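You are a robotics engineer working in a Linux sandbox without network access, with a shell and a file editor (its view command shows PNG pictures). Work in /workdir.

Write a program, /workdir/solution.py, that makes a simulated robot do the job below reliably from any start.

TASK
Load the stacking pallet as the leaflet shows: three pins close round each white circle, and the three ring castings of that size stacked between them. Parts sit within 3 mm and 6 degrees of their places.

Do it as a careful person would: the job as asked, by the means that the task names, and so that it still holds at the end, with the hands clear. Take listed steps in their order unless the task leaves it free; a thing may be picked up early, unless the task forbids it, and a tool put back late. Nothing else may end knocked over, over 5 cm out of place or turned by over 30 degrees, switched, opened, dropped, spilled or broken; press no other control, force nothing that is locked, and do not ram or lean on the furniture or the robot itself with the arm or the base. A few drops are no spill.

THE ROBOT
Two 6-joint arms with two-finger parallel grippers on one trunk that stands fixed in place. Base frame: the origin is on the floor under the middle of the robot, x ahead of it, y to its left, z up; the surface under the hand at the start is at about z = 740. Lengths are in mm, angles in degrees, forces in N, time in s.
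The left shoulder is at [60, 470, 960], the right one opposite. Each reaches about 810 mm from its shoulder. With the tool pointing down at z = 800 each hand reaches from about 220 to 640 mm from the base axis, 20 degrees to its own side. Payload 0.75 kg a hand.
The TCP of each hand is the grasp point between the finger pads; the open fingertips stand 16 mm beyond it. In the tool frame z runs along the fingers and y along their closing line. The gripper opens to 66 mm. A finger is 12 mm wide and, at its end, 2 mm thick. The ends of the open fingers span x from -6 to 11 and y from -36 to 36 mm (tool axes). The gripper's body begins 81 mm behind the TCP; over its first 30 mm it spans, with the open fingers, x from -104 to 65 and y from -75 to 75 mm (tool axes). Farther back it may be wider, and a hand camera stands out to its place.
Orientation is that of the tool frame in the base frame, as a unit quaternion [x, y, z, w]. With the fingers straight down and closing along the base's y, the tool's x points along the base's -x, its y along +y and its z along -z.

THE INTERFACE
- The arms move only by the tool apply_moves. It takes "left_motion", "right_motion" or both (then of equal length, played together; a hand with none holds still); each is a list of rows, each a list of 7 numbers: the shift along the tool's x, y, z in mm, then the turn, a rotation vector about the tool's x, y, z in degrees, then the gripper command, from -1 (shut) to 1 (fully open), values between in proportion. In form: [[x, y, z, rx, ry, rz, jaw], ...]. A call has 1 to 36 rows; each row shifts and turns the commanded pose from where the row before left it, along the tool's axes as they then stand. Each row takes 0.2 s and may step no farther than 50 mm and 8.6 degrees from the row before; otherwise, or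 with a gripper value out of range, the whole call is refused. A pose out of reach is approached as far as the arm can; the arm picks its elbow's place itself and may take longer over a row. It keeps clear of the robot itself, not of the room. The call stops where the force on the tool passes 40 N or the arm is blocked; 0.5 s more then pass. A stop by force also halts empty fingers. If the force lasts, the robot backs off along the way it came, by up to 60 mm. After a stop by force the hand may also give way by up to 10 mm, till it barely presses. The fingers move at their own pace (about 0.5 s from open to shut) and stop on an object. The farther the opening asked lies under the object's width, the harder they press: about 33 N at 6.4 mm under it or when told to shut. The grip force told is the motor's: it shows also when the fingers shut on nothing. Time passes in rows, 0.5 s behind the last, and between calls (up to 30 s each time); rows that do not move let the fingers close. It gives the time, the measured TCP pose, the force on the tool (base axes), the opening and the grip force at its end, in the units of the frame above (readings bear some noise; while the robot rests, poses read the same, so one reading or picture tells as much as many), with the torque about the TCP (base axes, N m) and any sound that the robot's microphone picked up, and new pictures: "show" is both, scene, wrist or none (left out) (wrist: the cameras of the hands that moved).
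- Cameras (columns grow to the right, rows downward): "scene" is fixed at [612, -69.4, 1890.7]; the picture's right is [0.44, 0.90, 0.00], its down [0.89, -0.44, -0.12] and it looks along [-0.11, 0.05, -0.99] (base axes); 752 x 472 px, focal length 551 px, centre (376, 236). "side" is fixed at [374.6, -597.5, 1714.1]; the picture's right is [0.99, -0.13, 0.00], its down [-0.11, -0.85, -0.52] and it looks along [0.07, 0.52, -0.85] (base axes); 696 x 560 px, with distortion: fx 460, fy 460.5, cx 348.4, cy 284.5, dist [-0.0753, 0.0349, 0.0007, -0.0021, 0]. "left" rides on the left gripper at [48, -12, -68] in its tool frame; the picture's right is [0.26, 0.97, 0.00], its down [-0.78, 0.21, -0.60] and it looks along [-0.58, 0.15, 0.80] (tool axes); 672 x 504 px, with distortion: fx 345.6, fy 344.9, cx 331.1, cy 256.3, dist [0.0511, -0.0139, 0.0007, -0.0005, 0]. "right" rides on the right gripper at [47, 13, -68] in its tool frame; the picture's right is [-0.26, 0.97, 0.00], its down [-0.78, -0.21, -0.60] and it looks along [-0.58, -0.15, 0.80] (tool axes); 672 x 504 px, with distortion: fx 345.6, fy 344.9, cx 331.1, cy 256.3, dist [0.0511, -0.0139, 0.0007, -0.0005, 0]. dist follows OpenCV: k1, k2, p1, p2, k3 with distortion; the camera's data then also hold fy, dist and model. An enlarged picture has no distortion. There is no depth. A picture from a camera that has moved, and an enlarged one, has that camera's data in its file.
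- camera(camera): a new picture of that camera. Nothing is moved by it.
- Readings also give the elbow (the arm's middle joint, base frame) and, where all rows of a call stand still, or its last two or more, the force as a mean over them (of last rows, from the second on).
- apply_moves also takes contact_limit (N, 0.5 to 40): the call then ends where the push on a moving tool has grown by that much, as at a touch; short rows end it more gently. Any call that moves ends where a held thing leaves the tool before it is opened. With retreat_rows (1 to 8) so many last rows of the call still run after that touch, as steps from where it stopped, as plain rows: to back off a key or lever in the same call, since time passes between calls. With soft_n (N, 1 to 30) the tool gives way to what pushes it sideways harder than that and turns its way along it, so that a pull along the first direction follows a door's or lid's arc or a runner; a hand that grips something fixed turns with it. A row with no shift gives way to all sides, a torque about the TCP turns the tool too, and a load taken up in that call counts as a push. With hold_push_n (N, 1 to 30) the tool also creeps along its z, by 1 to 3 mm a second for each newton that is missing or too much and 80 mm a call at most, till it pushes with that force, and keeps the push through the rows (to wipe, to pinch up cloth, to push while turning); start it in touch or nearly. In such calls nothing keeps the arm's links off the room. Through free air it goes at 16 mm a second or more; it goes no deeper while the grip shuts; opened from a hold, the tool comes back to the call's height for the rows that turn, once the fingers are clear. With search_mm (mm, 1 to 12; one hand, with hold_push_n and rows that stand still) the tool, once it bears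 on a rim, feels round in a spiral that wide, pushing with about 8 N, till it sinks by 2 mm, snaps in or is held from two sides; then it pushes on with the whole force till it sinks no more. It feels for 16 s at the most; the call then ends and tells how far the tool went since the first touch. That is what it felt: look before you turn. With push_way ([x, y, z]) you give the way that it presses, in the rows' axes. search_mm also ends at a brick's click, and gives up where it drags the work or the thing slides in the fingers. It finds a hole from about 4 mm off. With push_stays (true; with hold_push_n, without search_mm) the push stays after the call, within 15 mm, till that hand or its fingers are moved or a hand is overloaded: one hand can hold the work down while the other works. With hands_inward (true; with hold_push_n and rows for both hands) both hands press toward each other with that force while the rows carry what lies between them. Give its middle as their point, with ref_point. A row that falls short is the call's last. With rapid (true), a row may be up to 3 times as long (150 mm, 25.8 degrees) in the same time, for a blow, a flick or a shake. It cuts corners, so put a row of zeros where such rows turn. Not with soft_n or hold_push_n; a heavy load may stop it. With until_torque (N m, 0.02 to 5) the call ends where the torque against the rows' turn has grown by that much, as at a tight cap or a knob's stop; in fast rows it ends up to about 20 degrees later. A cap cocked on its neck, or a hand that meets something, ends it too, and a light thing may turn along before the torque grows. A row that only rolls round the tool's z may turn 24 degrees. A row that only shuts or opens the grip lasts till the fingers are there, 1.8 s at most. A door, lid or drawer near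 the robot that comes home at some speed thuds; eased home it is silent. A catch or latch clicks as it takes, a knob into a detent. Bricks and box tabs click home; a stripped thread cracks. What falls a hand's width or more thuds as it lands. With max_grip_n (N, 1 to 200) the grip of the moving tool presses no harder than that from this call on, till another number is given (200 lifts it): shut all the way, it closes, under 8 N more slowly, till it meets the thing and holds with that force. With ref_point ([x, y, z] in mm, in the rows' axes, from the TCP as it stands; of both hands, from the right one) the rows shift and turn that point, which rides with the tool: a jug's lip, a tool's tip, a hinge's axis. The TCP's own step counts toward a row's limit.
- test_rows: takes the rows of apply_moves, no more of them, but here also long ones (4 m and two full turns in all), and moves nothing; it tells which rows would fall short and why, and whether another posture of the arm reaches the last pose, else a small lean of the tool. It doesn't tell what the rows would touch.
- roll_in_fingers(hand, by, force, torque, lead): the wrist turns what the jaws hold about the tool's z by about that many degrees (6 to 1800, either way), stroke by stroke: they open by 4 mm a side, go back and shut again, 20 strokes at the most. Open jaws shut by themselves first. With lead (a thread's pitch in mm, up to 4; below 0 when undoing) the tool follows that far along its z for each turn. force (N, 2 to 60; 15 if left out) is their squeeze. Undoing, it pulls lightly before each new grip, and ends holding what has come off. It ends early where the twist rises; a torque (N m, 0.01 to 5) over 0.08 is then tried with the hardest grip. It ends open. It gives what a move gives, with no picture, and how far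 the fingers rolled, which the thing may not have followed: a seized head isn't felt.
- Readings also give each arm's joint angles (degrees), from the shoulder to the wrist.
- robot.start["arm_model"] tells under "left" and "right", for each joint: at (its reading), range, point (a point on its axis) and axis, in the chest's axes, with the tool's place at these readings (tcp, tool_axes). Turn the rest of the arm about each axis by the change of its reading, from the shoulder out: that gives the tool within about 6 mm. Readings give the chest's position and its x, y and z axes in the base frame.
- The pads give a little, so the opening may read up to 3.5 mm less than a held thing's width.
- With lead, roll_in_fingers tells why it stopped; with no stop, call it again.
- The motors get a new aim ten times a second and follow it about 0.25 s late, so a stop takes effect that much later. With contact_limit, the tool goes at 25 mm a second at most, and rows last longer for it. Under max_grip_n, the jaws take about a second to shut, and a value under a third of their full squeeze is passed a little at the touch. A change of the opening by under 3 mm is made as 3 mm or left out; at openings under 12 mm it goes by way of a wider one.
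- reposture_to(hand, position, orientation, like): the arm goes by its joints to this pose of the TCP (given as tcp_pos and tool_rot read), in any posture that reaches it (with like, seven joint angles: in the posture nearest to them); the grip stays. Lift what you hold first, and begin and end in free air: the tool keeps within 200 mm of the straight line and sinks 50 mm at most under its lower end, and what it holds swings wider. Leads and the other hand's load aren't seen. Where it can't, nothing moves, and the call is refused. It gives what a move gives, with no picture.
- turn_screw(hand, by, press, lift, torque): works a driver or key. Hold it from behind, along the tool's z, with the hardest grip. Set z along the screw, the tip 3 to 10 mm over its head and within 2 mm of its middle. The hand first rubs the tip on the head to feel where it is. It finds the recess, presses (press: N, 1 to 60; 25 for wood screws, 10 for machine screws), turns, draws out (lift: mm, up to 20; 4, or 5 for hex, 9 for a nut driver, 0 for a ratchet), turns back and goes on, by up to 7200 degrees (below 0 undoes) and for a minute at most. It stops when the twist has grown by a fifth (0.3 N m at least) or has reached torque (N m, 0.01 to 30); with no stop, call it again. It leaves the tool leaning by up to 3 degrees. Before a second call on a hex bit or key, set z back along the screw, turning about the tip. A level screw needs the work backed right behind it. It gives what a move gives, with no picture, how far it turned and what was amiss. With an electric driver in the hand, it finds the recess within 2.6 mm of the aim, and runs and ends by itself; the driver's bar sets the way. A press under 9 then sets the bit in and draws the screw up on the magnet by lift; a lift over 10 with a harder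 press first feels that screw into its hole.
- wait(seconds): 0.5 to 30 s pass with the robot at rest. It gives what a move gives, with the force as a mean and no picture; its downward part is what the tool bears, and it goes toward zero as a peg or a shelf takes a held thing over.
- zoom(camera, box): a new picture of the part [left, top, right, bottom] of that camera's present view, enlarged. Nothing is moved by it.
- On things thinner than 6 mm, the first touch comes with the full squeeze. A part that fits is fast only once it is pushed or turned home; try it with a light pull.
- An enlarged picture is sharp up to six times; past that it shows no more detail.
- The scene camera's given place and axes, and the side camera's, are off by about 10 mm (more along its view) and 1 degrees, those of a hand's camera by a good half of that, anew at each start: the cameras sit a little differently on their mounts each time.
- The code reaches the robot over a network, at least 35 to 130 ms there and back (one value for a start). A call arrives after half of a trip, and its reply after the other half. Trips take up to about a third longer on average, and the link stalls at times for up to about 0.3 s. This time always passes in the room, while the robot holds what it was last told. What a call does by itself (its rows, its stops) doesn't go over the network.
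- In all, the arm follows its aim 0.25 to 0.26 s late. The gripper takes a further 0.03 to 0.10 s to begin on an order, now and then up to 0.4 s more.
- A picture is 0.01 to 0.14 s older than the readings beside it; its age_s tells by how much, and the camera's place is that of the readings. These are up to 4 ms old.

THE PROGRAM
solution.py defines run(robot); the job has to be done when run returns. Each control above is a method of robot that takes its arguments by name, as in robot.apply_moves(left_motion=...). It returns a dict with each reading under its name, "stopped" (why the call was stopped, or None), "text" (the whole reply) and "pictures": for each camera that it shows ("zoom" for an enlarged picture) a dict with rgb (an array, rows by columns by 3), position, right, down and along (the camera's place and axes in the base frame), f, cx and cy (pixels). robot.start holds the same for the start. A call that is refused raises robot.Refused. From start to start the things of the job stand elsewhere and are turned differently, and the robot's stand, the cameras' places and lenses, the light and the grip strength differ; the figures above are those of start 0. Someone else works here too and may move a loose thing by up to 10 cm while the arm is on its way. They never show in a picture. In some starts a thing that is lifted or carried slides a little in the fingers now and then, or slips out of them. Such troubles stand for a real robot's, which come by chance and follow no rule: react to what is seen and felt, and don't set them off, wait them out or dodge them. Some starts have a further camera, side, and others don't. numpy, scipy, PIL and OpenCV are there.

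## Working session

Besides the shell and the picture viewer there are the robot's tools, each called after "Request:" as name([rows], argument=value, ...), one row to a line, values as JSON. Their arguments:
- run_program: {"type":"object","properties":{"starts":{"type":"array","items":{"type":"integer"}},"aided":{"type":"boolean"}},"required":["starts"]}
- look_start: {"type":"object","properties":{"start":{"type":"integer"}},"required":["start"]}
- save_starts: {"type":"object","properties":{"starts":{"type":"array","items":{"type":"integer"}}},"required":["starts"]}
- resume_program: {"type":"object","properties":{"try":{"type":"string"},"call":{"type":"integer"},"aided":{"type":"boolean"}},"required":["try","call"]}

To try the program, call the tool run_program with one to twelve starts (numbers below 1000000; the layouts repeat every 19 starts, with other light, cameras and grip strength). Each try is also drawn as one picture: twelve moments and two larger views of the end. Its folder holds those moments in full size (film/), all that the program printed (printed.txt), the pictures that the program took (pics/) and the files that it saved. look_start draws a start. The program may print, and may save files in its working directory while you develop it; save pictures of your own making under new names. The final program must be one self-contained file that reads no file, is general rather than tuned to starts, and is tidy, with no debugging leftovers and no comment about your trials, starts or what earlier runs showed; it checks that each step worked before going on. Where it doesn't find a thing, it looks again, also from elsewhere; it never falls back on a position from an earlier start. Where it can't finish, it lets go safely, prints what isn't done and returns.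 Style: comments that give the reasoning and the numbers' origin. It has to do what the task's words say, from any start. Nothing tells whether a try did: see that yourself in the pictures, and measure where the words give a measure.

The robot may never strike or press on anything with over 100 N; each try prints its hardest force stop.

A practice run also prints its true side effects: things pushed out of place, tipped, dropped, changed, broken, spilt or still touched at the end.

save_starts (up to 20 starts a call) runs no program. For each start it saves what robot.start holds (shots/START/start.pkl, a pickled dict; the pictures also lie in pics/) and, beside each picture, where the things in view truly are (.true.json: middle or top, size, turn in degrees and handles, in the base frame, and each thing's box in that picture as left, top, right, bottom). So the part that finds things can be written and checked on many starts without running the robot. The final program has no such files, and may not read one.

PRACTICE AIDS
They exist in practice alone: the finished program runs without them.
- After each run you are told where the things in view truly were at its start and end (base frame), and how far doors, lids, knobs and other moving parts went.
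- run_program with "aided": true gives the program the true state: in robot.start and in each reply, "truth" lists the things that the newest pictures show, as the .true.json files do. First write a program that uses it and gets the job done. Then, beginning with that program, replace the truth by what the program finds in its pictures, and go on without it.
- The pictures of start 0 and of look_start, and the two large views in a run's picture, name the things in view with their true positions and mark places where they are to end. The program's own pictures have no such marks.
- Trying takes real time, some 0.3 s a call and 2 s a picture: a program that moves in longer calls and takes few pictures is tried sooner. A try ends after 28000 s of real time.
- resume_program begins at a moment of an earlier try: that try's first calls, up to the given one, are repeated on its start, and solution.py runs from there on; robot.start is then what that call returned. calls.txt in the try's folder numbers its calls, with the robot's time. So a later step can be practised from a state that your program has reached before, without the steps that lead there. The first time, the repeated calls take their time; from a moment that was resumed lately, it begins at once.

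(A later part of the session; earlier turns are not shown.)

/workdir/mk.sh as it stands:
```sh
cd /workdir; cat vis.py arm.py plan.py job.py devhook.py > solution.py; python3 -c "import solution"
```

```bash
cd /workdir && cat arm.py plan.py
```

```text
# ----------------------------------------------------------------------------
# An arm: soft joints with friction, and readings that are a little off.
# ----------------------------------------------------------------------------

class Trouble(Exception):
    """A step did not work; the message says what was seen or felt."""


MAX_OPENING = 66.0
EMPTY_OPENING = 5.0  # the thinnest thing held, a small ring's wall, reads about 10
PARK_RADIUS, PARK_Z = 220.0, 1040.0
SAFE_Z = PINS_TOP_Z + 22  # with room for the error of an unchecked reading


def tool_axes(heading, tilt):
    """Fingers down, leaning `tilt` toward `heading`; the closing line stays level, the camera trails."""
    return rot(Z * heading) @ rot(Y * (np.pi - tilt))


class Arm:
    def __init__(self, robot, name):
        self.robot, self.name = robot, name
        model = robot.start["arm_model"][name]
        points = np.array(model["point"])
        self.shoulder = points[1] + robot.start["chest position"]
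        self.outward = np.sign(self.shoulder[1])
        self.links = norm(np.diff([points[1], points[3], points[5], model["tcp"]], axis=0))
        self.hull = hull_of(hand_points(MAX_OPENING, -self.outward))
        self.take_readings(robot.start)
        # The shoulder's reading counts from the upper arm's main tube, not from the line to the elbow.
        self.shoulder_limit = np.radians(model["range"][1][1] - model["at"][1]) + self.joints(self.read)[1]

        self.jaw = MAX_OPENING
        self.part, self.hold = None, None  # the kind of part in the fingers, and the tool's pose in its frame
        self.leaflet = None
        self.eye = inv(Picture(robot.start["pictures"][name]).pose) @ self.read  # tool to camera

        # Rows are relative to the commanded pose, which isn't told, so it is tracked here.
        self.aim, self.in_step = None, False
        self.trim = np.zeros(6)  # what each joint's lead turned out to need beyond the expected
        self.side = np.zeros(6)  # which way each joint last moved, -1 to 1

        # A Kalman filter learns from every picture how the true pose differs from the read one (see error_terms).
        sigma = np.r_[np.radians([2.5] * 6 + [1.5] * 4 + [2.0] * 3), np.diag(spread(1.0, 8.0)) ** 0.5,
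                      np.diag(spread(0.7, 3.0)) ** 0.5, np.diag(spread(0.3, 1.0)) ** 0.5]
        self.error, self.error_covariance = np.zeros(len(sigma)), np.diag(sigma ** 2)
        self.last_seen = self.read

    def take_readings(self, reply):
        self.read = pose(Rotation.from_quat(reply[self.name + "_tool_rot"]).as_matrix(), reply[self.name + "_tcp_pos"])
        self.opening = reply[self.name + "_opening"]
        self.angles = reply[self.name + "_joint angles"]
        self.force = np.array(reply[self.name + "_contact_force"])  # DEV

    @property
    def load(self):
        return 0.0 if self.part is None else self.part.mass

    # -- Kinematics: waist, shoulder, elbow, and a wrist whose three axes meet.

    def joints(self, T):
        """The joint angles for a pose, or for an array of poses."""
        upper, fore, hand = self.links
        w = T[..., :3, 3] - T[..., :3, 2] * hand - self.shoulder
        d = np.minimum(norm(w), upper + fore - 0.01)
        line = np.arctan2(norm(w[..., :2]), w[..., 2])
        a = line - np.arccos((upper ** 2 + d * d - fore ** 2) / (2 * upper * d))
        b = line + np.arccos((fore ** 2 + d * d - upper ** 2) / (2 * fore * d))
        waist = np.arctan2(w[..., 1], w[..., 0])
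        side = np.stack([-np.sin(waist), np.cos(waist), 0 * waist], -1)
        along = np.stack([np.sin(b) * np.cos(waist), np.sin(b) * np.sin(waist), np.cos(b)], -1)
        R = np.stack([np.cross(side, along), side, along], -2) @ T[..., :3, :3]
        return np.stack([waist, a, b - a, np.arctan2(R[..., 1, 2], R[..., 0, 2]), np.arccos(np.clip(R[..., 2, 2], -1, 1)),
                         np.arctan2(R[..., 2, 1], -R[..., 2, 0])], -1)

    def chain(self, q):
        """The tool's pose, and the turn and shift (base axes, at the TCP) that each joint gives it."""
        T, axes, points = shift(self.shoulder), [], []
        for angle, axis, length in zip(q, (Z, Y, Y, Z, Y, Z), (0, *self.links[:2], 0, 0, self.links[2])):
            axes.append(T[:3, :3] @ axis)
            points.append(T[:3, 3])
            T = T @ pose(rot(axis * angle), 0) @ shift(Z * length)
        return T, np.vstack([np.transpose(axes), np.cross(axes, T[:3, 3] - np.array(points)).T])

    def strain(self, T):
        """0 for an easy pose, 1 at the end of what the arm moves well in, 1.4 at the end of what it can do."""
        _, shoulder, elbow, forearm, wrist, hand = np.degrees(self.joints(T)).T
        return np.max([0 * elbow, (55 - elbow) / 30, 1 + (shoulder - np.degrees(self.shoulder_limit) + 4) / 10,
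                       (elbow - 135) / 15, (40 - wrist) / 22, (wrist - 105) / 15, (abs(forearm) - 60) / 55,
                       (abs(hand) - 100) / 45], axis=0).T

    # -- Read and true poses

    def error_terms(self, T):
        """What may part the true pose from the read one, as columns of turn and shift at the TCP.

        An offset of each joint; the give of the pitch joints under the arm's weight and under a load;
        the place of the arm's base; that of the tool on the wrist; and a local remainder.
        """
        q = self.joints(T)
        J = self.chain(q)[1]
        upper, fore, hand = np.sin(q[1]), np.sin(q[1] + q[2]), np.hypot(T[0, 2], T[1, 2])
        weight = J[:, [1, 1, 2, 4]] * [upper, fore, fore, hand]
        load = J[:, [1, 2, 4]] * [upper + fore, fore, hand] * self.load / 2
        return np.hstack([J, weight, load, adjoint(shift(self.shoulder - T[:3, 3])), adjoint(pose(T[:3, :3], 0)), np.eye(6)])

    def to_true(self, T):
        e = self.error_terms(T) @ self.error
        return pose(rot(e[:3]) @ T[:3, :3], T[:3, 3] + e[3:])

    def to_read(self, T):
        guess = T
        for _ in range(3):
            e = self.error_terms(guess) @ self.error
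            guess = pose(rot(-e[:3]) @ T[:3, :3], T[:3, 3] - e[3:])
        return guess

    @property
    def tool(self):
        return self.to_true(self.read)

    @property
    def camera(self):
        return self.tool @ inv(self.eye)

    def doubt(self, part):
        """How unsure the camera's pose is, as the covariance of the part's pose in its own frame."""
        # The remainder drifts as the arm moves: about 1 mm and 0.3 degrees over a hand's width.
        moved = difference(self.last_seen, self.read)
        way = min(norm(moved[3:]) / 100 + norm(moved[:3]) / 0.5, 3.0)
        self.error_covariance[-6:, -6:] += spread(0.3, 1.0) * (way + 0.02)
        self.last_seen = self.read
        H = self.error_terms(self.read)
        return carried(inv(part) @ shift(self.tool[:3, 3]), H @ self.error_covariance @ H.T)

    def learn(self, part, fit, part_doubt=0.0):
        """Take in that the part, whose pose is known to within part_doubt, was seen at fit.pose."""
        seen, expected = part @ inv(fit.pose) @ self.eye, self.tool
        surprise = np.r_[rotvec(seen[:3, :3] @ expected[:3, :3].T), seen[:3, 3] - expected[:3, 3]]
        # The readings' own steps are 0.1 degrees and 0.1 mm.
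        noise = carried(shift(-expected[:3, 3]) @ part, fit.covariance + part_doubt) + spread(0.1, 0.15)
        H, P = self.error_terms(self.read), self.error_covariance
        gain = P @ H.T @ np.linalg.inv(H @ P @ H.T + noise)
        self.error, self.error_covariance = self.error + gain @ surprise, P - gain @ H @ P

    def look(self):
        pic = Picture(self.robot.camera(camera=self.name)["pictures"][self.name])
        # The pads give, so round a part the fingers stand a little wider than they read.
        hide_fingers(pic, self.eye, self.opening + 2 * (self.part is not None))
        return pic

    # -- Moving

    def lead(self, q):
        """By how much the command must differ from the joints' place, for weight and for friction (measured).

        The friction is taken at three quarters of its size: falling short is soon mended, overshooting swings on.
        """
        upper, fore, hand = np.sin(q[1]), np.sin(q[1] + q[2]), np.sin(q[1] + q[2] + q[4])
        own = np.array([0, 0.5 + 1.1 * upper, 0.55 * fore, 0, 0, 0])
        extra = np.array([0, 0.64 * (upper + fore) + 0.42 * hand, 0.74 * fore + 0.5 * hand, 0, 3.0 * hand, 0])
        friction = np.array([0.22, 0.33 + 0.33 * abs(upper), 0.27, 0.08, 0.0, 0.1])
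        return np.radians(friction * self.side - own - extra * self.load) + self.trim

    def send(self, rows):
        """Play rows; False if the call was cut short."""
        command = 2 * self.jaw / MAX_OPENING - 1
        for k in range(0, len(rows), 36):
            motion = [[*map(float, row), command] for row in rows[k:k + 36]]
            reply = self.robot.apply_moves(**{self.name + "_motion": motion})
            self.take_readings(reply)
            self.reply = reply  # DEV
            if reply["stopped"] or "short" in reply["text"]:  # DEV
                print("CUT", self.name, reply["stopped"], [l for l in reply["text"].split("\n") if "short" in l], self.opening, self.read[:3, 3])  # DEV
            if self.part is not None and self.opening < EMPTY_OPENING:
                lost, self.part, self.aim, self.in_step = self.part, None, None, False
                raise Trouble("the %s slipped out of the %s hand" % (lost.name, self.name))
            if reply["stopped"] or "short" in reply["text"]:
                return False
        return True

    def take_command(self):
        """Give an absolute command, a little above where the tool is; after it the commanded pose is known."""
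        q = self.joints(shift(Z * 3) @ self.read)
        self.trim = np.zeros(6)
        self.aim = self.chain(q + self.lead(q))[0]
        self.take_readings(self.robot.reposture_to(hand=self.name, position=self.aim[:3, 3].tolist(), like=list(self.angles),
                                                   orientation=Rotation.from_matrix(self.aim[:3, :3]).as_quat().tolist()))
        self.in_step = True
        self.retrim()

    def retrim(self):
        q = self.joints(self.read)
        self.trim = self.trim + wrap(self.joints(self.aim) - q) - self.lead(q)

    def follow(self, path, free=True):
        """Lead the tool through these read poses, one a row.

        free: nothing is touched at the end, so what is missing there belongs to the next move's lead.
        """
        before = self.joints(self.read)
        if self.aim is None:
            # After a stop the command is set back to about where the tool is.
            self.aim = self.chain(before + self.lead(before))[0]
        rows = []
        for T in path:
            q = self.joints(T)
            self.side = np.clip(self.side + wrap(q - before) / np.radians(0.15), -1, 1)
            before, aim = q, self.chain(q + self.lead(q))[0]
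            whole = difference(self.aim, aim)
            for left in range(int(max(norm(whole[3:]) / 49, np.degrees(norm(whole[:3])) / 8.3)) + 1, 0, -1):
                # Tiny rows drift; in whole tenths the robot plays exactly what is tracked here.
                step = difference(self.aim, aim) / left
                rows.append(np.round(np.r_[step[3:], np.degrees(step[:3])], 1))
                self.aim = self.aim @ pose(rot(np.radians(rows[-1][3:])), rows[-1][:3])
        whole = self.send(rows + [np.zeros(6)])
        if not whole:
            self.aim, self.in_step = None, False
            raise Trouble("the %s arm was stopped on its way" % self.name)
        if free:
            self.retrim()

    def line(self, T, speed=15.0, free=True):
        """Straight to a true pose, at about `speed` mm a row, easing out so that the joints don't coast on."""
        start, goal = self.read, self.to_read(T)
        step = difference(start, goal)
        n = int(max(norm(step[3:]), norm(step[:3]) * 300) / speed * 1.3) + 1
        self.follow([start @ twist(step * np.sin(np.pi / 2 * k / n)) for k in range(1, n + 1)], free)

    def offset(self, T, point):
        """How far a point of the tool is from where it would be at T (base axes)."""
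        return apply(self.tool, point) - apply(T, point)

    def settle(self, T, point, within, speed, tries=4):
        """Go to a true pose in free air and correct until the point is `within` mm of its place across."""
        for _ in range(tries):
            self.line(T, speed)
            d = self.offset(T, point)
            if norm(d[:2]) < within and abs(d[2]) < 3 and norm(difference(self.tool, T)[:3]) < np.radians(1.2):
                break

    def grip(self, opening):
        self.jaw = opening
        self.send([np.zeros(6)])

    def outer_points(self, T):
        """The corners of the hand and of what it holds, for a pose or an array of poses."""
        points = self.hull if self.part is None else np.vstack([self.hull, apply(inv(self.hold), self.part.hull)])
        return points @ T[..., :3, :3].swapaxes(-1, -2) + T[..., None, :3, 3]

    def lowest(self, T):
        return self.outer_points(T)[:, 2].min()

    def into_leaflet(self, T):
        """How far the hand would have to draw back to keep 20 mm from the leaflet."""
        if self.leaflet is None:
            return np.zeros(T.shape[:-2])
        x, y, z = np.moveaxis(apply(inv(self.leaflet), self.outer_points(T)), -1, 0)
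        return np.max(x + 20 - z / np.tan(LEAFLET_SLOPE) - 3 * np.maximum(abs(y) - LEAFLET_HALF - 20, 0), axis=-1, initial=0)

    def raised(self, T):
        return shift(Z * max(SAFE_Z - self.lowest(T), 0)) @ T

    def backed(self, T):
        """Leaning 30 degrees at most and drawn back along the fingers to above the pins: the camera has the place in view."""
        T = T @ pose(rot(Y * max(np.arccos(min(-T[2, 2], 1)) - np.radians(30), 0)), 0)
        return T @ shift(Z * max(SAFE_Z - self.lowest(T), 0) / T[2, 2])

    def travel(self, T):
        """To a true pose: straight up to above the pins, over by the joints, and straight down."""
        if not self.in_step:
            if self.lowest(self.tool) < SAFE_Z - 10:
                self.line(self.raised(self.tool))
            self.take_command()
        corners = [self.read] + [self.to_read(U) for U in (self.raised(self.tool), self.raised(T), T)]
        floor = min(self.lowest(corners[1]), self.lowest(corners[2]))
        path = []
        for leg, (A, B) in enumerate(zip(corners, corners[1:])):
            a, b, step = self.joints(A), self.joints(B), difference(A, B)
            rows = max(norm(step[3:]) / 30, np.degrees(np.abs(b - a).max()) / 5)
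            n = int(rows * 1.3) + 2 if rows > 0.05 else 0
            for share in (1 - np.cos(np.pi * np.arange(1, n + 1) / max(n, 1))) / 2:
                if leg == 1:
                    U = self.chain(a + (b - a) * share)[0]
                    U = shift(Z * max(floor - self.lowest(U), 0)) @ U
                    path.append(shift(-X * min(self.into_leaflet(U), norm(step[3:]) * min(share, 1 - share))) @ U)
                else:
                    path.append(A @ twist(step * share))
        if path:
            self.follow(path)

    def park(self):
        """Folded and swung 60 degrees outward: clear of the other arm, and of the scene camera's view of the mat."""
        bearing = self.outward * 60
        place = self.shoulder * [1, 1, 0] + around(PARK_RADIUS, bearing) + Z * PARK_Z
        if norm(self.read[:3, 3] - place) > 30:
            self.travel(self.to_true(pose(tool_axes(np.radians(bearing), 0), place)))


# ----------------------------------------------------------------------------
# Planning: which arm, leaning how far and which way, has room and reach.
# ----------------------------------------------------------------------------

PICK_GAP = 19.0  # the fingers stand this much wider than what they are to take
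RELEASE_GAP = 8.0  # and open by this much to let go; there is little room between the pins
TILTS = np.radians(np.r_[0:24:6, 24:49:3])  # at 52 degrees the hand's camera would be as low as the fingertips
FINGER_CORNER = np.array([8.8, 0.0, 16.0])  # the lowest corner of leaning fingers (tool frame)


class Part:
    """A pin (size None) or a ring (size 0 to 2). holds: the ways to hold it, as poses of the tool in its frame."""

    def __init__(self, name, size, radius, height):
        self.name, self.size, self.radius, self.height = name, size, radius, height
        self.bore = 0.0 if size is None else BORE_R[size]
        self.mass = 7.2e-6 * np.pi * (radius ** 2 - self.bore ** 2) * height  # kg, of iron
        rim = around(radius, np.arange(16) * 22.5)
        self.hull = np.vstack([rim, rim - Z * height])
        self.holds = []
        for tilt in TILTS:
            R = tool_axes(0, tilt)
            if size is None:
                # The pads' middle 20 mm below the top, which leaves them the straight part of the shank.
                self.holds.append(pose(R, [0, 0, -20] - R @ GRIP_POINT))
                continue
            # By the wall, the fingertips level with the underside. A leaning finger crosses the bore on a
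            # slant, so it goes in ahead of the middle; leaning too far, it no longer lies flat on the wall.
            if height * np.tan(tilt + 0.2) < self.bore:
                for side in (1, -1):
                    corner = [8 * np.tan(tilt) - 5 * np.cos(2 * tilt), side * (radius + self.bore) / 2, 0.5 - height]
                    self.holds.append(pose(R, corner - R @ FINGER_CORNER))
            # Across the outside, if the fingers open that far: this reaches farthest.
            if 2 * radius < MAX_OPENING - 5 and tilt > np.radians(25):
                self.holds.append(pose(R, [-1, 0, 0.5 - height] - R @ FINGER_CORNER))

    def by_wall(self, hold):
        return self.bore > 0 and abs(hold[1, 3]) > self.bore / 2

    def opening(self, hold, gap=0.0):
        """The fingers' opening round the part, held so, with this gap."""
        return min((self.radius - self.bore if self.by_wall(hold) else 2 * self.radius) + gap, MAX_OPENING)


PIN = Part("pin", None, PIN_R, PIN_LENGTH)
RINGS = [Part(name + " ring", size, RING_R[size], RING_H) for size, name in enumerate(("large", "medium", "small"))]


def box_points(xs, ys, zs, step=7.0):
    lines = [np.linspace(a, b, int(abs(b - a) / step) + 2) for a, b in (xs, ys, zs)]
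    grid = np.stack(np.meshgrid(*lines, indexing="ij"), -1)
    shell = np.ones(grid.shape[:3], bool)
    shell[1:-1, 1:-1, 1:-1] = False
    return grid[shell]


@lru_cache(maxsize=None)
def hand_points(opening, camera_side):
    """Points on the gripper's surface (tool frame): fingers, their carriages, rail, housing and camera."""
    parts = [box_points((-35, 40), (-75, 75), (-111, -75)), box_points((-104, -35), (-30, 30), (-150, -81), 10.0),
             box_points((38, 68), (-2 * camera_side, 27 * camera_side), (-111, -61), 5.0)]
    for side in (1, -1):
        parts.append(box_points((-27, 33), (side * opening / 2, side * (opening / 2 + 28)), (-81, -50)))
        for z in np.arange(16, -50, -3.0):
            a, b, d, c = finger_shape(opening, side, [z])
            parts += [np.linspace(p, q, int(norm(q - p) / 3) + 1, endpoint=False) for p, q in ((a, b), (b, c), (c, d), (d, a))]
    return np.vstack(parts)


class Ground:
    """Maps (1 mm cells) of the height that the hand must stay above, with all things grown by each margin."""
    MARGINS = (1.5, 3.5, 9.0)
    CORNER, SHAPE = np.array([100, -760]), (850, 1520)

    def __init__(self, slabs, pins, rings):
        """slabs: corners of flat tops. pins: middles of tops. rings: (part, middle of the top)."""
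        maps = []
        for margin in self.MARGINS:
            heights = np.full(self.SHAPE, TABLE_Z, np.float32)
            things = [(corners[0, 2], corners, 0, 0) for corners in slabs]
            things += [(p[2] + margin - 2, p, PIN_R + margin, -1) for p in pins]
            things += [(p[2], p, (part.radius + part.bore) / 2, part.radius - part.bore + 2 * margin)
                       for part, p in rings]
            for top, place, radius, width in sorted(things, key=lambda thing: thing[0]):
                cells = np.round((place[..., :2] - self.CORNER)[..., ::-1] * 16).astype(np.int32)
                if radius:
                    cv2.circle(heights, cells.tolist(), round(radius * 16), float(top), round(width), shift=4)
                else:
                    cv2.fillConvexPoly(heights, cells, float(top), shift=4)
                    cv2.polylines(heights, [cells], True, float(top), round(2 * margin), shift=4)
            maps.append(heights)
        self.heights = np.stack(maps, -1)

    def is_free(self, xy, radius):
        cells = np.round(xy + np.vstack([around(r, np.arange(0, 360, 10)) for r in np.arange(radius, 0, -8)])[:, :2] - self.CORNER).astype(int)
        return self.heights[cells[:, 0], cells[:, 1], -1].max() <= TABLE_Z

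    def shortfall(self, tools, points):
        """For each tool pose (they differ in heading only) and each margin, by how much the hand is too low."""
        i, j = np.maximum(tools[0, :2, 3] - self.CORNER - 200, 0).astype(int)
        points = points[apply(tools[0], points)[:, 2] < self.heights[i:i + 400:4, j:j + 400:4, -1].max()]
        at = points @ tools[:, :3, :3].transpose(0, 2, 1) + tools[:, None, :3, 3]
        cells = np.clip(np.round(at[..., :2] - self.CORNER).astype(int), 0, np.subtract(self.SHAPE, 1))
        return np.max(self.heights[cells[..., 0], cells[..., 1]] - at[..., 2:], axis=1, initial=0)


Stance = namedtuple("Stance", "cost heading drop")

TURNS = np.radians(np.arange(-120, 121, 4))  # of the hand's heading from the arm's
TURN_POSES = np.array([flat_pose(0, 0, 0, turn) for turn in TURNS])


def best_stance(arm, ground, hold, place, openings, may_drop, most_strain):
    """The heading from which the arm best has a part, held so, upright at this place.

    may_drop: how far above the place the hand may have to stop for want of room.
    """
    bearing = np.arctan2(*(place - arm.shoulder)[1::-1])
    tools = flat_pose(*place, bearing) @ TURN_POSES @ hold
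    radial = tools[len(tools) // 2]
    strain = np.max([arm.strain(tools @ inv(radial) @ arm.to_read(T)) for T in (radial, arm.raised(radial), arm.backed(radial))], axis=0)
    easy = np.flatnonzero(strain < most_strain)
    easy = easy[arm.into_leaflet(tools[easy]) == 0]
    if len(easy) == 0:
        return Stance(np.inf, bearing, 0.0)
    low = ground.shortfall(tools[easy], np.vstack([hand_points(opening, -arm.outward) for opening in openings]))
    drop = np.minimum(low[:, 1], may_drop)
    low = np.clip(low - drop[:, None], 0, 10)
    # Counted alike: an arm at half its strain, a margin of 3.5 mm not kept, and a fall of 8 mm.
    cost = 4 * strain[easy] ** 2 + low @ [0, 0.1, 0.04] + drop / 8 + 0.1 * TURNS[easy] ** 2
    cost[low[:, 0] > 0] = np.inf
    best = cost.argmin()
    return Stance(cost[best], bearing + TURNS[easy[best]], drop[best])
```

```bash
cd /workdir && cat job.py devhook.py dev.py
```

```text
# ----------------------------------------------------------------------------
# The bench: what stands where, kept up to date from pictures.
# ----------------------------------------------------------------------------

# A place where a part stands or is to stand. kind and at: "block" or "pallet" and the
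# hole's number, "stack" and (circle, level), or "mat" and (x, y).
Site = namedtuple("Site", "kind at")

# The leaflet's order: the pins round circles 1, 2 and 3, then the large, medium and small rings.
STEPS = [(PIN, Site("pallet", hole)) for hole in range(9)]
STEPS += [(ring, Site("stack", (ring.size, level))) for ring in RINGS for level in range(3)]


def corners_of(box):
    (x0, y0), (x1, y1) = box
    return np.array([[x0, y0, 0], [x1, y0, 0], [x1, y1, 0], [x0, y1, 0]], float)


def yaw_of(T):
    return np.arctan2(T[1, 0], T[0, 0])


class Bench:
    def __init__(self, robot, arms):
        self.robot, self.arms = robot, arms
        self.pallet = self.block = None
        self.mounts = {}  # the fixed cameras' poses in the pallet's frame
        self.things = [(PIN, Site("block", hole)) for hole in range(9)]  # (part, site) of all that isn't in a hand

    def place_of(self, site):
        """The middle of the top of a part at this site."""
        if site.kind == "block":
            return apply(self.block, BLOCK_HOLES[site.at] + Z * PIN_ABOVE)
        if site.kind == "pallet":
            return apply(self.pallet, HOLES[site.at] + Z * PIN_ABOVE)
        if site.kind == "stack":
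            return apply(self.pallet, CIRCLES[site.at[0]] + Z * RING_H * (site.at[1] + 1))
        return np.array([*site.at, TABLE_Z + RING_H])

    def ground(self, without=None):
        things = [(part, self.place_of(site)) for part, site in self.things if site != without]
        clamps = [apply(self.pallet, corners_of([[60, y - 16], [106, y + 16]]) + Z * 14) for y in (-143, 154)]
        robot_plate = corners_of([[0, -800], [185, 800]]) + Z * (TABLE_Z + 80)
        slabs = [apply(self.pallet, corners_of(PALLET_BOX)), apply(self.block, corners_of(BLOCK_BOX)), robot_plate, *clamps]
        return Ground(slabs, [p for part, p in things if part is PIN], [thing for thing in things if thing[0] is not PIN])

    def set_block(self, T):
        """The block looks the same every quarter turn; its holes keep their numbers by the nearest of these."""
        yaw = yaw_of(T)
        if self.block is not None:
            yaw = yaw_of(self.block) + wrap(4 * (yaw - yaw_of(self.block))) / 4
        self.block = flat_pose(*T[:2, 3], TABLE_Z + BLOCK_H, yaw)

    # -- From afar

    def zoom(self, name, pic, camera, point, half):
        """An enlarged picture that shows `half` mm round a point."""
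        p = apply(inv(camera), point)
        uv, w = pic.project(p), half * pic.f[0] / p[2]
        box = np.r_[np.maximum(uv - w, 0), np.minimum(uv + w, pic.size)].astype(int).tolist()
        return Picture(self.robot.zoom(camera=name, box=box)["pictures"]["zoom"])

    def fixed_camera(self, name, pic):
        """A fixed camera's true pose, from the pallet's holes and circles in an enlarged picture."""
        if name not in self.mounts and self.pallet is not None and pic.visible(pic.project(apply(inv(pic.pose), self.pallet[:3, 3]))):
            near = self.zoom(name, pic, pic.pose, self.pallet[:3, 3], 210)
            prior = inv(near.pose) @ self.pallet
            T = match_holes(near, prior, spread(2, 20), HOLES)
            if T is not None:
                fit = fit_pallet(near, T, prior, carried(inv(prior), spread(1.5, 25)), HOLES)
                print("  camera", name, fit.hits, round(fit.share, 2))  # DEV
                if fit.hits > 100:
                    self.mounts[name] = inv(fit.pose)
        return self.pallet @ self.mounts[name] if name in self.mounts else pic.pose

    def far_views(self):
        """Pictures of the table, each with its camera's pose; the later ones are for what the first one misses."""
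        for arm in self.arms:
            arm.park()
        for name in ("scene", "side"):
            if name in self.robot.start["pictures"]:
                pic = Picture(self.robot.camera(camera=name)["pictures"][name])
                note("far", None, pic, camera=self.fixed_camera(name, pic), P=self.pallet)  # DEV
                yield pic, self.fixed_camera(name, pic)
        for arm in self.arms:
            for bearing in -arm.outward * np.array([0, 25, 50]):
                place = arm.shoulder * [1, 1, 0] + around(420, bearing) + Z * (TABLE_Z + 300)
                arm.travel(pose(tool_axes(np.radians(bearing), 0.6), place))
                yield arm.look(), arm.camera
            arm.park()

    def locate_pallet(self):
        for pic, camera in self.far_views():
            self.pallet = find_pallet(pic, camera)
            if self.pallet is not None:
                return
        raise Trouble("the pallet is not to be seen")

    def survey(self):
        """Find the loose things anew, looking on until all are accounted for."""
        fixed = [(part, site) for part, site in self.things if site.kind != "mat"]
        stacked = [part.size for part, site in fixed if site.kind == "stack"]
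        rings, block_seen = [], False
        for pic, camera in self.far_views():
            if self.arms[0].leaflet is None:
                self.arms[0].leaflet = self.arms[1].leaflet = find_leaflet(pic, camera)
            if not block_seen:
                block, score = find_block(pic, camera, [450, 0], 450, self.pallet)
                block_seen = score > 0.6
                if block_seen:
                    self.set_block(block)
            rings += [(size, p) for size, p in find_rings(pic, camera) if all(norm(p - q) > 50 for _, q in rings)]
            print("  survey", round(score, 2), [(size, *p[:2].round().tolist()) for size, p in rings])  # DEV
            if block_seen and np.bincount(stacked + [size for size, _ in rings], minlength=3).min() >= 3:
                break
        if self.block is None:
            raise Trouble("the block with the pins is not to be seen")
        self.things = fixed + [(RINGS[size], Site("mat", tuple(p[:2]))) for size, p in rings]

    # -- By the hands' cameras

    def calibrate(self, arm, anchor):
        """Find the hand's camera by the fingers, and the arm's errors by the pallet.

        anchor: first move the pallet, known to some 20 mm from afar, to where this arm finds it.
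        """
        for circle, up, tilt in ((1 - arm.outward, 150, 0.3), (1, 200, 0.45), (1 - arm.outward, 110, 0.5)):
            centre = CIRCLES[int(circle)]
            place = apply(self.pallet, centre)
            heading = np.arctan2(*(place - arm.shoulder)[1::-1])
            arm.travel(pose(tool_axes(heading, tilt), place + Z * up - rot(Z * heading) @ X * 60))
            pic = Picture(self.robot.camera(camera=arm.name)["pictures"][arm.name])
            fingers = find_fingers(pic, arm.opening, arm.eye)
            if fingers.share < 0.6:
                continue
            arm.eye = fingers.pose
            hide_fingers(pic, arm.eye, arm.opening)
            prior, doubt = inv(arm.camera) @ self.pallet, spread(3, 25)
            T = match_holes(pic, prior, doubt, HOLES)
            fit = None if T is None else fit_pallet(pic, T, prior, doubt, HOLES)
            print("first", arm.name, round(fingers.share, 2), fit and (fit.hits, round(fit.share, 2)))  # DEV
            note("first", arm, pic, P=self.pallet)  # DEV
            if fit is not None and fit.share > 0.6 and fit.hits > 120:
                if anchor:
                    self.pallet = shift((apply(arm.camera @ fit.pose, centre) - place) * [1, 1, 0]) @ self.pallet
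                arm.doubt(self.pallet)
                arm.learn(self.pallet, fit)
                return
        raise Trouble("the %s hand's camera does not find its fingers and the pallet" % arm.name)

    def hide_things(self, arm, pic, but=None):
        """Rule out what the parts cover in the hand's picture, save the one at this site."""
        view = inv(arm.camera)
        for part, site in self.things:
            if site != but:
                pic.hide(apply(view @ shift(self.place_of(site)), part.hull * [1.15, 1.15, 0.8 if part is PIN else 1]))
        if arm.part is not None:
            pic.hide(apply(arm.eye @ inv(arm.hold), arm.part.hull * 1.1))
        return pic

    def see_held(self, arm, pic):
        """Measure how the part sits in the fingers."""
        fit = find_held_pin(pic, arm.eye, arm.hold) if arm.part is PIN else find_held_ring(pic, arm.eye, arm.part.size, arm.hold)
        d = difference(arm.eye @ inv(arm.hold), fit.pose)  # DEV
        print("  held", fit.hits, round(fit.share, 2), np.degrees(d[:2]), d[3:])  # DEV
        note("held", arm, pic, hold=arm.hold, part=arm.part.name)  # DEV
        if fit.share > 0.6:
            arm.hold = inv(fit.pose) @ arm.eye
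        return fit.share > 0.6

    def see_pallet(self, arm, pic):
        """Correct the arm's pose by the pallet."""
        pic = self.hide_things(arm, pic.copy())
        holes = HOLES[[k for k in range(len(HOLES)) if (PIN, Site("pallet", k)) not in self.things]]
        prior, doubt = inv(arm.camera) @ self.pallet, 4 * arm.doubt(self.pallet)
        T = match_holes(pic, prior, doubt, holes)
        fit = fit_pallet(pic, prior if T is None else T, prior, doubt, holes)
        seen = fit.share > 0.55 and fit.hits > 25
        before = arm.tool  # DEV
        if seen:
            arm.learn(self.pallet, fit)
        d = difference(before, arm.tool)  # DEV
        print("  pallet", T is not None, fit.hits, round(fit.share, 2), np.degrees(d[:3]), d[3:])  # DEV
        note("pallet", arm, pic, P=self.pallet, hold=arm.hold, part=arm.part and arm.part.name)  # DEV
        return seen

    def see_block(self, arm, pic, search):
        self.hide_things(arm, pic)
        top = corners_of(PALLET_BOX)
        pic.hide(apply(inv(arm.camera) @ self.pallet, np.vstack([top, top - Z * PALLET_H])), 8)
        loose = spread(np.array([0.05, 0.05, 3 if search else 0.5]), np.array([8, 8, 0.2]) if search else np.array([1, 1, 0.2]))
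        guess = find_block(pic, arm.camera, self.block[:3, 3], 40, self.pallet)[0] if search else self.block
        prior = inv(arm.camera) @ guess
        fit = fit_block(pic, prior, prior, 4 * arm.doubt(guess) + loose, (20, 10, 5, 2.5))
        note("block", arm, pic, B=guess)  # DEV
        if fit.share < 0.7 or fit.hits < 20:
            print("  block", fit.hits, round(fit.share, 2))  # DEV
            raise Trouble("the block is not where it was")
        arm.learn(guess, fit, loose)
        old = self.block  # DEV
        self.set_block(arm.camera @ fit.pose)
        d = difference(old, self.block)  # DEV
        print("  block", fit.hits, round(fit.share, 2), np.degrees(d[2:3]), d[3:5])  # DEV

    def see_ring(self, arm, pic, part, site, search):
        """Find a ring on the mat again, with `search` up to 150 mm from its site; returns its new site."""
        self.hide_things(arm, pic, site)
        place = shift(self.place_of(site))
        loose = spread(0.05, np.array([6, 6, 0.2]) if search else np.array([1, 1, 0.2]))
        doubt = 4 * arm.doubt(place) + loose
        guesses = [place]
        if search:
            guesses = ring_candidates(pic, arm.camera, *(np.arange(c - 190, c + 190, 2.0) for c in site.at), part.size) + guesses
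        for guess in sorted(guesses, key=lambda guess: norm((guess - place)[:3, 3]) + 15 * (guess is place)):
            prior = inv(arm.camera) @ guess
            fit = fit_ring(pic, prior, part.size, prior, doubt, (16, 8, 4, 2.5))
            if fit.share > 0.6 and fit.hits > 30:
                arm.learn(guess, fit, loose)
                seen = Site("mat", tuple((arm.camera @ fit.pose)[:2, 3]))
                d = difference(place, arm.camera @ fit.pose)  # DEV
                print("  ring", fit.hits, round(fit.share, 2), np.degrees(d[:2]), d[3:])  # DEV
                note("ring", arm, pic, size=part.size, place=self.place_of(seen))  # DEV
                self.things[self.things.index((part, site))] = (part, seen)
                return seen
            print("  no ring", fit.hits, round(fit.share, 2))  # DEV
        note("noring", arm, pic, size=part.size, place=self.place_of(site))  # DEV
        raise Trouble("the %s is not where it was" % part.name)

    def see_source(self, arm, part, site, search):
        """Find the part that is to be picked up; returns its site."""
        pic = arm.look()
        if site.kind == "mat":
            return self.see_ring(arm, pic, part, site, search)
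        if site.kind == "block":
            self.see_block(arm, pic, search)
        elif not self.see_pallet(arm, pic) and search:
            raise Trouble("the %s hand's camera does not find the pallet" % arm.name)
        return site

    def see_placed(self, arm, part, site):
        """Whether the part is seen at its site on the pallet, within 3 mm and 5 degrees."""
        pic = arm.look()
        self.see_pallet(arm, pic)
        prior = inv(arm.camera) @ shift(self.place_of(site))
        if part is PIN:
            fit = fit_pin(self.hide_things(arm, pic, site), prior, prior, spread(np.array([1, 1, 0.1]), np.array([1, 1, 3])), (8, 5, 2.5), False)
        else:
            fit = find_stacked_ring(pic, prior, part.size)
        d = difference(prior, fit.pose)
        print("  placed", fit.hits, round(fit.share, 2), np.degrees(d[:2]), d[3:])  # DEV
        note("placed", arm, pic, part=part.name, place=self.place_of(site))  # DEV
        return fit.share > 0.4 and norm(d[3:]) < 3 and norm(d[:2]) < np.radians(5)


# ----------------------------------------------------------------------------
# The job
# ----------------------------------------------------------------------------

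Move = namedtuple("Move", "cost arm hold source target")

RELAY_COST = 2.0  # of setting a part down on the way for the other hand or another hold, in a stance's terms


class Job:
    def __init__(self, robot):
        self.arms = [Arm(robot, "left"), Arm(robot, "right")]
        self.bench = Bench(robot, self.arms)

    # -- Planning

    def stance(self, arm, ground, part, hold, site, picking, most_strain=1.3):
        openings = (part.opening(hold), part.opening(hold, PICK_GAP if picking else RELEASE_GAP))
        may_drop = 20.0 if site.kind == "stack" and not picking else 0.0
        return best_stance(arm, ground, hold, self.bench.place_of(site), openings, may_drop, most_strain)

    def costs(self, part, site, picking):
        """The cost of a stance at this site, for each arm and each hold."""
        ground = self.bench.ground(site)
        return np.array([[self.stance(arm, ground, part, hold, site, picking).cost for hold in part.holds] for arm in self.arms])

    def sources(self, part):
        """Where a part of this kind may be taken from; what is already on its way goes first."""
        sites = [site for thing, site in self.bench.things if thing is part and (thing, site) not in STEPS]
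        underway = [site for site in sites if site.kind != "block"]
        if underway:
            return underway
        # The pins nearest to an arm first: that clears the way for the hand's camera.
        return list({site for arm in self.arms for site in sorted(sites, key=lambda s: norm(self.bench.place_of(s) - arm.shoulder))[:2]})

    def rests(self, part):
        """Where a part can wait: a pin in a spare hole, a ring on free mat in front of the pallet."""
        if part is PIN:
            return [Site("pallet", k) for k in range(9, len(HOLES)) if (PIN, Site("pallet", k)) not in self.bench.things]
        ground = self.bench.ground()
        spots = apply(self.bench.pallet, [[x, y, 0] for x in (-140, -190) for y in (-70, 0, 70, 140)])[:, :2]
        return [Site("mat", tuple(spot)) for spot in spots if ground.is_free(spot, part.radius + 10)]

    def next_move(self, part, target):
        """The easiest move toward having such a part at the target: straight there, or to a rest on the way."""
        lean = np.array([1.5 * (1 + hold[2, 2]) for hold in part.holds])
        taking = {site: self.costs(part, site, True) for site in self.sources(part)}
        if not taking:
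            raise Trouble("no %s is to be seen" % part.name)

        def best(taking, site, putting):
            moves = []
            for source, cost in taking.items():
                arm, hold = np.unravel_index((cost + putting + lean).argmin(), cost.shape)
                moves.append(Move((cost + putting + lean).min(), self.arms[arm], part.holds[hold], source, site))
            return min(moves, key=lambda move: move.cost)

        placing = self.costs(part, target, False)
        move = best(taking, target, placing)
        whole = move.cost
        print("plan", part.name, target, "direct %.1f" % whole, end=" ")  # DEV
        for rest in self.rests(part) if whole > RELAY_COST + 1 else []:
            there = self.costs(part, rest, True)
            first, second = best(taking, rest, there), best({rest: there}, target, placing)
            if first.cost + second.cost + RELAY_COST < whole:
                move, whole = first, first.cost + second.cost + RELAY_COST
        print("whole %.1f" % whole, move.arm.name, "tilt %.0f" % np.degrees(np.arccos(-move.hold[2, 2])), move.source.kind, np.array(move.source.at), "->", move.target.kind, np.array(move.target.at))  # DEV
        if np.isinf(whole):
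            raise Trouble("no hand has room and reach to bring a %s to its place" % part.name)
        return move

    def upright(self, arm, part, hold, site, picking):
        """The part's pose at the site, turned to the arm's best heading; and how far above it the hand must stop."""
        stance = self.stance(arm, self.bench.ground(site), part, hold, site, picking, 1.45)
        if np.isinf(stance.cost):
            raise Trouble("the %s hand has no room or reach for the %s" % (arm.name, part.name))
        return flat_pose(*self.bench.place_of(site), stance.heading), stance.drop

    # -- Handling

    def pick(self, arm, part, hold, site):
        """Take the part up; False if it has been moved so far that the plan is to be made anew."""
        bench = self.bench
        for other in self.arms:
            if other is not arm:
                other.park()
        arm.jaw = MAX_OPENING
        place = self.upright(arm, part, hold, site, True)[0]
        arm.travel(arm.backed(place @ hold))
        site = bench.see_source(arm, part, site, True)
        if norm(bench.place_of(site) - place[:3, 3]) > 30:
            return False

        # Look again from just above: the arm's errors change over the last hand's width.
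        arm.jaw = part.opening(hold, PICK_GAP)
        place = self.upright(arm, part, hold, site, True)[0]
        arm.travel(shift(Z * (34 if part is PIN else 26)) @ place @ hold)
        site = bench.see_source(arm, part, site, False)
        place = pose(place[:3, :3], bench.place_of(site))
        if part is PIN:
            arm.settle(place @ hold, GRIP_POINT, 1.0, 8)
        else:
            # With only 3 mm to spare on either side, fingers that span the ring come in along their length.
            arm.settle(shift(Z * 7) @ place @ hold if part.by_wall(hold) else place @ hold @ shift(-Z * 18), GRIP_POINT, 1.5, 8, 3)
            # The arm's height is unsure by 3 mm, so the fingertips go down until they rest lightly on the mat.
            arm.line(shift(-Z * 3) @ place @ hold, 4, free=False)
        print("  grip at", place[:3, :3].T @ arm.offset(place @ hold, GRIP_POINT))  # DEV
        arm.grip(0)
        if abs(arm.opening - part.opening(hold)) > 5:
            print("  opening", arm.opening)  # DEV
            arm.grip(part.opening(hold, PICK_GAP))
            raise Trouble("the fingers did not close on the %s" % part.name)
        bench.things.remove((part, site))
        arm.part, arm.hold = part, inv(place) @ arm.tool
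        # Closing has drawn hand and part together along the closing line.
        arm.hold[1, 3] += apply(hold, GRIP_POINT)[1] - apply(arm.hold, GRIP_POINT)[1]
        o = arm.opening  # DEV
        arm.line(shift(Z * 30) @ arm.tool, 6)
        print("  lifted", o, arm.opening, arm.reply[arm.name + "_finger_force"])  # DEV
        bench.see_held(arm, arm.look())
        return True

    def sight(self, arm):
        """Measure the held part and the pallet in one picture; True if the pallet was found."""
        pic = arm.look()
        self.bench.see_held(arm, pic)
        return self.bench.see_pallet(arm, pic)

    def bottom(self, arm, place):
        """Where the middle of the held part's underside is, from where it would be at this place."""
        return arm.offset(place @ arm.hold, apply(inv(arm.hold), -Z * arm.part.height))

    def hover(self, arm, place, up):
        arm.settle(shift(Z * up) @ place @ arm.hold, apply(inv(arm.hold), -Z * arm.part.height), 1.2, 4, 3)

    def insert_pin(self, arm, place):
        """Feel the spigot into the hole below and push the pin home; True if it went in.

        The hole takes the spigot from about 1.2 mm off and the joints' friction makes the hand wander as much.
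        So the spigot is set down lightly (8 mm of the soft arm's command are about 3 N) and slid over the hole.
        """
        mouth = shift(Z * SPIGOT_LENGTH) @ place

        def at(across, up):
            return shift([*across, up]) @ mouth @ arm.hold

        across = np.zeros(2)
        self.hover(arm, mouth, 5)
        arm.line(at(across, -8), 3, free=False)
        for step in range(10):
            now = self.bottom(arm, mouth)
            print("  feel", place[:3, :3].T @ now)  # DEV
            if now[2] < -2.5:
                arm.line(at(now[:2], -SPIGOT_LENGTH - 5), 4, free=False)
                now = self.bottom(arm, mouth)
                print("  push", place[:3, :3].T @ now)  # DEV
                if now[2] < -10:
                    return True
                across = now[:2]
            # Aim at the middle first, then on a widening spiral round it.
            start, across = across, np.clip(across + 0.8 * (around(0.3 * step, 137.5 * step) - now)[:2], -8, 8)
            arm.follow([arm.to_read(at(start + (across - start) * share, -8)) for share in np.linspace(0, 1, 4)], free=False)
        return False

    def stack_ring(self, arm, place, drop):
        """Lower the ring between the pins, whose cones guide it from 4 mm off; True if it went down."""
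        mouth = pose(place[:3, :3], [*place[:2, 3], PINS_TOP_Z + RING_H])
        self.hover(arm, mouth, 6)
        print("  over", place[:3, :3].T @ self.bottom(arm, mouth))  # DEV
        arm.line(shift(-Z * 12) @ mouth @ arm.hold, 3, free=False)
        print("  cones", place[:3, :3].T @ self.bottom(arm, mouth))  # DEV
        if self.bottom(arm, mouth)[2] > -4:
            return False
        for beyond in (4, 10):
            arm.line(shift(Z * (drop - beyond * (drop < 1 or beyond > 4))) @ place @ arm.hold, 4, free=False)
            print("  down", place[:3, :3].T @ self.bottom(arm, place), round(drop, 1))  # DEV
            if self.bottom(arm, place)[2] < drop + 4:
                return True
        return False

    def release(self, arm, site):
        part, arm.part = arm.part, None
        arm.grip(part.opening(arm.hold, RELEASE_GAP))
        self.bench.things.append((part, site))
        arm.line(arm.raised(arm.tool), 10)

    def put(self, arm, site):
        part = arm.part
        place, drop = self.upright(arm, part, arm.hold, site, False)
        if site.kind == "mat":
            arm.travel(shift(Z * 15) @ place @ arm.hold)
            for _ in range(2):
                arm.line(shift(-Z * 8) @ place @ arm.hold, 4, free=False)
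            print("  mat", self.bottom(arm, place))  # DEV
            self.release(arm, site)
            return
        arm.travel(arm.backed(place @ arm.hold))
        seen = self.sight(arm)
        for _ in range(4):
            place, drop = self.upright(arm, part, arm.hold, site, False)
            up = SPIGOT_LENGTH + 12 if part is PIN else PINS_TOP_Z + RING_H + 12 - place[2, 3]
            arm.travel(shift(Z * up) @ place @ arm.hold)
            if not (self.sight(arm) or seen):
                raise Trouble("the %s hand's camera does not find the pallet" % arm.name)
            if self.insert_pin(arm, place) if part is PIN else self.stack_ring(arm, place, drop):
                self.release(arm, site)
                if not self.bench.see_placed(arm, part, site):
                    print("NOT SEEN IN PLACE")  # DEV
                return
            print("RETRY")  # DEV
            arm.line(shift(Z * up) @ place @ arm.hold, 6)
            self.sight(arm)
        raise Trouble("the %s does not go into its place" % part.name)

    def unload(self, arm):
        """Set down what the hand holds, at the easiest rest."""
        ground = self.bench.ground()
        rests = sorted(self.rests(arm.part), key=lambda site: self.stance(arm, ground, arm.part, arm.hold, site, False).cost)
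        self.put(arm, rests[0])

    def recover(self):
        for arm in self.arms:
            if arm.part is not None:
                self.unload(arm)
        self.bench.survey()

    def fill(self, part, target):
        for _ in range(10):
            try:
                move = self.next_move(part, target)
                if self.pick(move.arm, part, move.hold, move.source):
                    self.put(move.arm, move.target)
                if (part, target) in self.bench.things:
                    return
            except Trouble as trouble:
                print("TROUBLE", trouble)
                self.recover()
        raise Trouble("no %s came to its place" % part.name)

    def work(self):
        self.bench.locate_pallet()
        for arm in self.arms:
            self.bench.calibrate(arm, arm is self.arms[0])
            arm.park()
        self.bench.survey()
        for part, target in STEPS:
            self.fill(part, target)


def run(robot):
    job = Job(robot)
    try:
        job.work()
    except Trouble as trouble:
        print("NOT DONE", trouble)
    for arm in job.arms:
        arm.park()
    print("END", sum(step in job.bench.things for step in STEPS))  # DEV


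import pickle, time
np.set_printoptions(precision=1, suppress=True, linewidth=200)
LOG = []
def note(tag, arm=None, pic=None, **kw):
    if arm is not None:
        kw.update(arm=arm.name, read=arm.read, tool=arm.tool, eye=arm.eye, opening=arm.opening)
    if pic is not None:
        kw.update(key=pic.key, last=getattr(pic, 'last', None))
    LOG.append(dict(tag=tag, **kw))
    pickle.dump(LOG, open('log.pkl', 'wb'))
_init = Picture.__init__
def _init2(self, data):
    _init(self, data); self.key = int(np.asarray(data['rgb'])[::7, ::7].astype(np.int64).sum())
Picture.__init__ = _init2
import json,cv2,numpy as np,pickle,glob,time
from scipy.spatial.transform import Rotation
np.set_printoptions(precision=2,suppress=True,linewidth=200)
def load(path):
    p=json.load(open(path[:-4]+'.json'))
    for k in ('position','right','down','along','dist'):
        if k in p: p[k]=np.array(p[k],float)
    p['rgb']=cv2.imread(path)[:,:,::-1].copy()
    return p
def canvas(pic,s=2,gamma=0.8):
    return cv2.resize((255*(pic.rgb[:,:,::-1]/255.)**gamma).astype(np.uint8),None,fx=s,fy=s,interpolation=cv2.INTER_CUBIC)
def draw(pic,uv,col=(0,0,255),im=None,s=2):
    if im is None: im=canvas(pic,s)
    for u in np.atleast_2d(uv):
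        if np.all(np.abs(u)<5000): cv2.circle(im,tuple(np.round(((u+.5)*s-.5)*8).astype(int)),8,col,-1,cv2.LINE_AA,3)
    return im
def showfit(pic,s=2,im=None):
    T,m,r=pic.last
    if im is None:
        im=canvas(pic,s)
        cv2.drawContours(im,cv2.findContours(cv2.resize(pic.free,None,fx=s,fy=s,interpolation=cv2.INTER_NEAREST),cv2.RETR_LIST,cv2.CHAIN_APPROX_SIMPLE)[0],-1,(255,128,0),1)
    uv=pic.project(m[0]@T[:3,:3].T+T[:3,3]); good=(m[3]>0)&(np.abs(r)<1.2)
    draw(pic,uv[~good],(0,0,255),im,s); draw(pic,uv[good],(0,255,255),im,s); draw(pic,m[1][(m[3]>0)&~good],(255,0,255),im,s)
    return im
def tile(ims,cols):
    h=max(i.shape[0] for i in ims); w=max(i.shape[1] for i in ims)
    ims=[np.pad(i,((0,h-i.shape[0]),(0,w-i.shape[1]),(0,0))) for i in ims]
    while len(ims)%cols: ims.append(ims[0]*0)
    return np.vstack([np.hstack(ims[i:i+cols]) for i in range(0,len(ims),cols)])
def truth(i):
    T={}
    for f in glob.glob(f'/workdir/shots/{i}/pics/*.true.json'):
        for t in json.load(open(f))['things']: T[(t['name'],tuple(t['centre']))]=t
    return list(T.values())
def runlog(d):
    import os
    L=pickle.load(open(d+'/log.pkl','rb'))
    if os.path.exists(d+'/keys.pkl'): K=pickle.load(open(d+'/keys.pkl','rb'))
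    else:
        K={int(cv2.imread(f)[::7,::7].astype(np.int64).sum()):f for f in glob.glob(d+'/pics/*.png')}; pickle.dump(K,open(d+'/keys.pkl','wb'))
    for l in L:
        if 'key' in l: l['file']=K.get(l['key'])
    return L
def getpic(l,hide=True):
    import vis
    p=vis.Picture(load(l['file']))
    if l.get('last') is not None: p.last=l['last']
    if hide and 'eye' in l: vis.hide_fingers(p,l['eye'],l['opening'])
    return p
```

```bash
cd /workdir && sed -n 365,430p vis.py; sh mk.sh; ls runs
```

```text
        best = max(best, (score[i, j], i, j, n))
    return best


def find_pallet(pic, camera):
    """The pallet's pose from a far view, by the pattern of its dark holes; None if it isn't seen."""
    step, z = 2.0, TABLE_Z + PALLET_H
    xs, ys = np.arange(230, 850, step), np.arange(-560, 560, step)
    pixels, seen = pic.plan_view(inv(camera) @ shift(Z * z), xs, ys)
    light = pic.sample(pic.light, pixels)
    filled = cv2.morphologyEx(light, cv2.MORPH_CLOSE, cv2.getStructuringElement(cv2.MORPH_ELLIPSE, (9, 9)))
    dark = np.clip(cv2.GaussianBlur(filled - light, (0, 0), 1.5), 0, 0.45) / 0.45 * seen
    n = 95  # cells: room for the hole farthest from the middle
    dark = np.pad(dark, n).astype(np.float32)
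    best = (0,)
    for yaw in np.radians(np.arange(-180, 180, 1.5)):
        cells = np.round(apply(flat_pose(0, 0, 0, yaw), HOLES)[:, :2] / step).astype(int) + n
        score = sum(dark[i:i + len(xs), j:j + len(ys)] for i, j in cells)
        # Of placings that score alike, take the one amid them.
        i, j = np.unravel_index(cv2.GaussianBlur(score, (0, 0), 1.0).argmax(), score.shape)
        best = max(best, (score[i - 1:i + 2, j - 1:j + 2].sum() / 9, xs[i], ys[j], yaw))
    return flat_pose(best[1], best[2], z, best[3]) if best[0] > 0.55 * len(HOLES) else None


def dark_spots(pic):
    """Middles and lengths (pixels) of the dark ellipses in a picture."""
    half = cv2.resize(pic.light, None, fx=0.5, fy=0.5, interpolation=cv2.INTER_AREA)
    filled = cv2.morphologyEx(half, cv2.MORPH_CLOSE, cv2.getStructuringElement(cv2.MORPH_ELLIPSE, (31, 31)))
    depth = cv2.resize(filled, tuple(pic.size)) - pic.light
    spots = []
    for level in (0.35, 0.6):
        for contour in cv2.findContours((depth > level).astype(np.uint8), cv2.RETR_LIST, cv2.CHAIN_APPROX_NONE)[0]:
            if len(contour) >= 10:
                centre, axes, _ = cv2.fitEllipse(contour)
                round_enough = cv2.contourArea(contour) > 0.85 * np.pi / 4 * axes[0] * axes[1] and axes[0] > 0.2 * axes[1]
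                if round_enough and all(norm(np.subtract(centre, s[:2])) > s[2] / 2 for s in spots):
                    spots.append([*centre, axes[1]])
    return np.array(spots).reshape(-1, 3)


def match_holes(pic, prior, doubt, holes):
    """Try each dark spot as each hole near it; return the pose that explains most spots, or None."""
    spots = dark_spots(pic)
    if len(spots) < 3:
        return None
    best, best_score = None, 2.0
    expected = apply(prior, holes)
    rays = pic.rays(spots[:, :2])
    both_ways = np.tile(np.eye(2), (len(holes), 1))
    for hole, point in zip(holes, expected):
        if not pic.visible(pic.project(point), -40):
            continue
        way = point / norm(point)
        gate = (5 + 2.5 * np.sqrt(np.trace(carried(shift(-hole), doubt)[3:, 3:]))) / norm(point)
        for ray in rays[rays @ way > np.cos(gate)]:
            T = pose(turn_onto(way, ray), 0) @ prior
            for reach in (9.0, 6.0, 3.0):
                points = apply(T, holes)
                per_mm = pic.f[0] / np.maximum(points[:, 2], 1)
                gap = norm(pic.project(points)[:, None] - spots[:, :2]) / per_mm[:, None]
                gap[np.abs(np.log(spots[:, 2] / (2 * HOLE_R * per_mm[:, None]))) > 0.6] = np.inf
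                near = gap.min(1) < reach
                if near.sum() < 3:
                    break
                matches = (np.repeat(holes, 2, 0), np.repeat(spots[gap.argmin(1), :2], 2, 0), both_ways, np.repeat(near / 2, 2))
                T, r, _ = solve_pose(pic, T, matches, prior, doubt, 3 * reach, rounds=2)
002_start14
003_start2
004_start2
005_start2
006_start2
006_start6
007_start0
008_start0
009_start0
009_start6
010_start6
011_start6
012_start6
013_start0
013_start1
014_start0
014_start1
```

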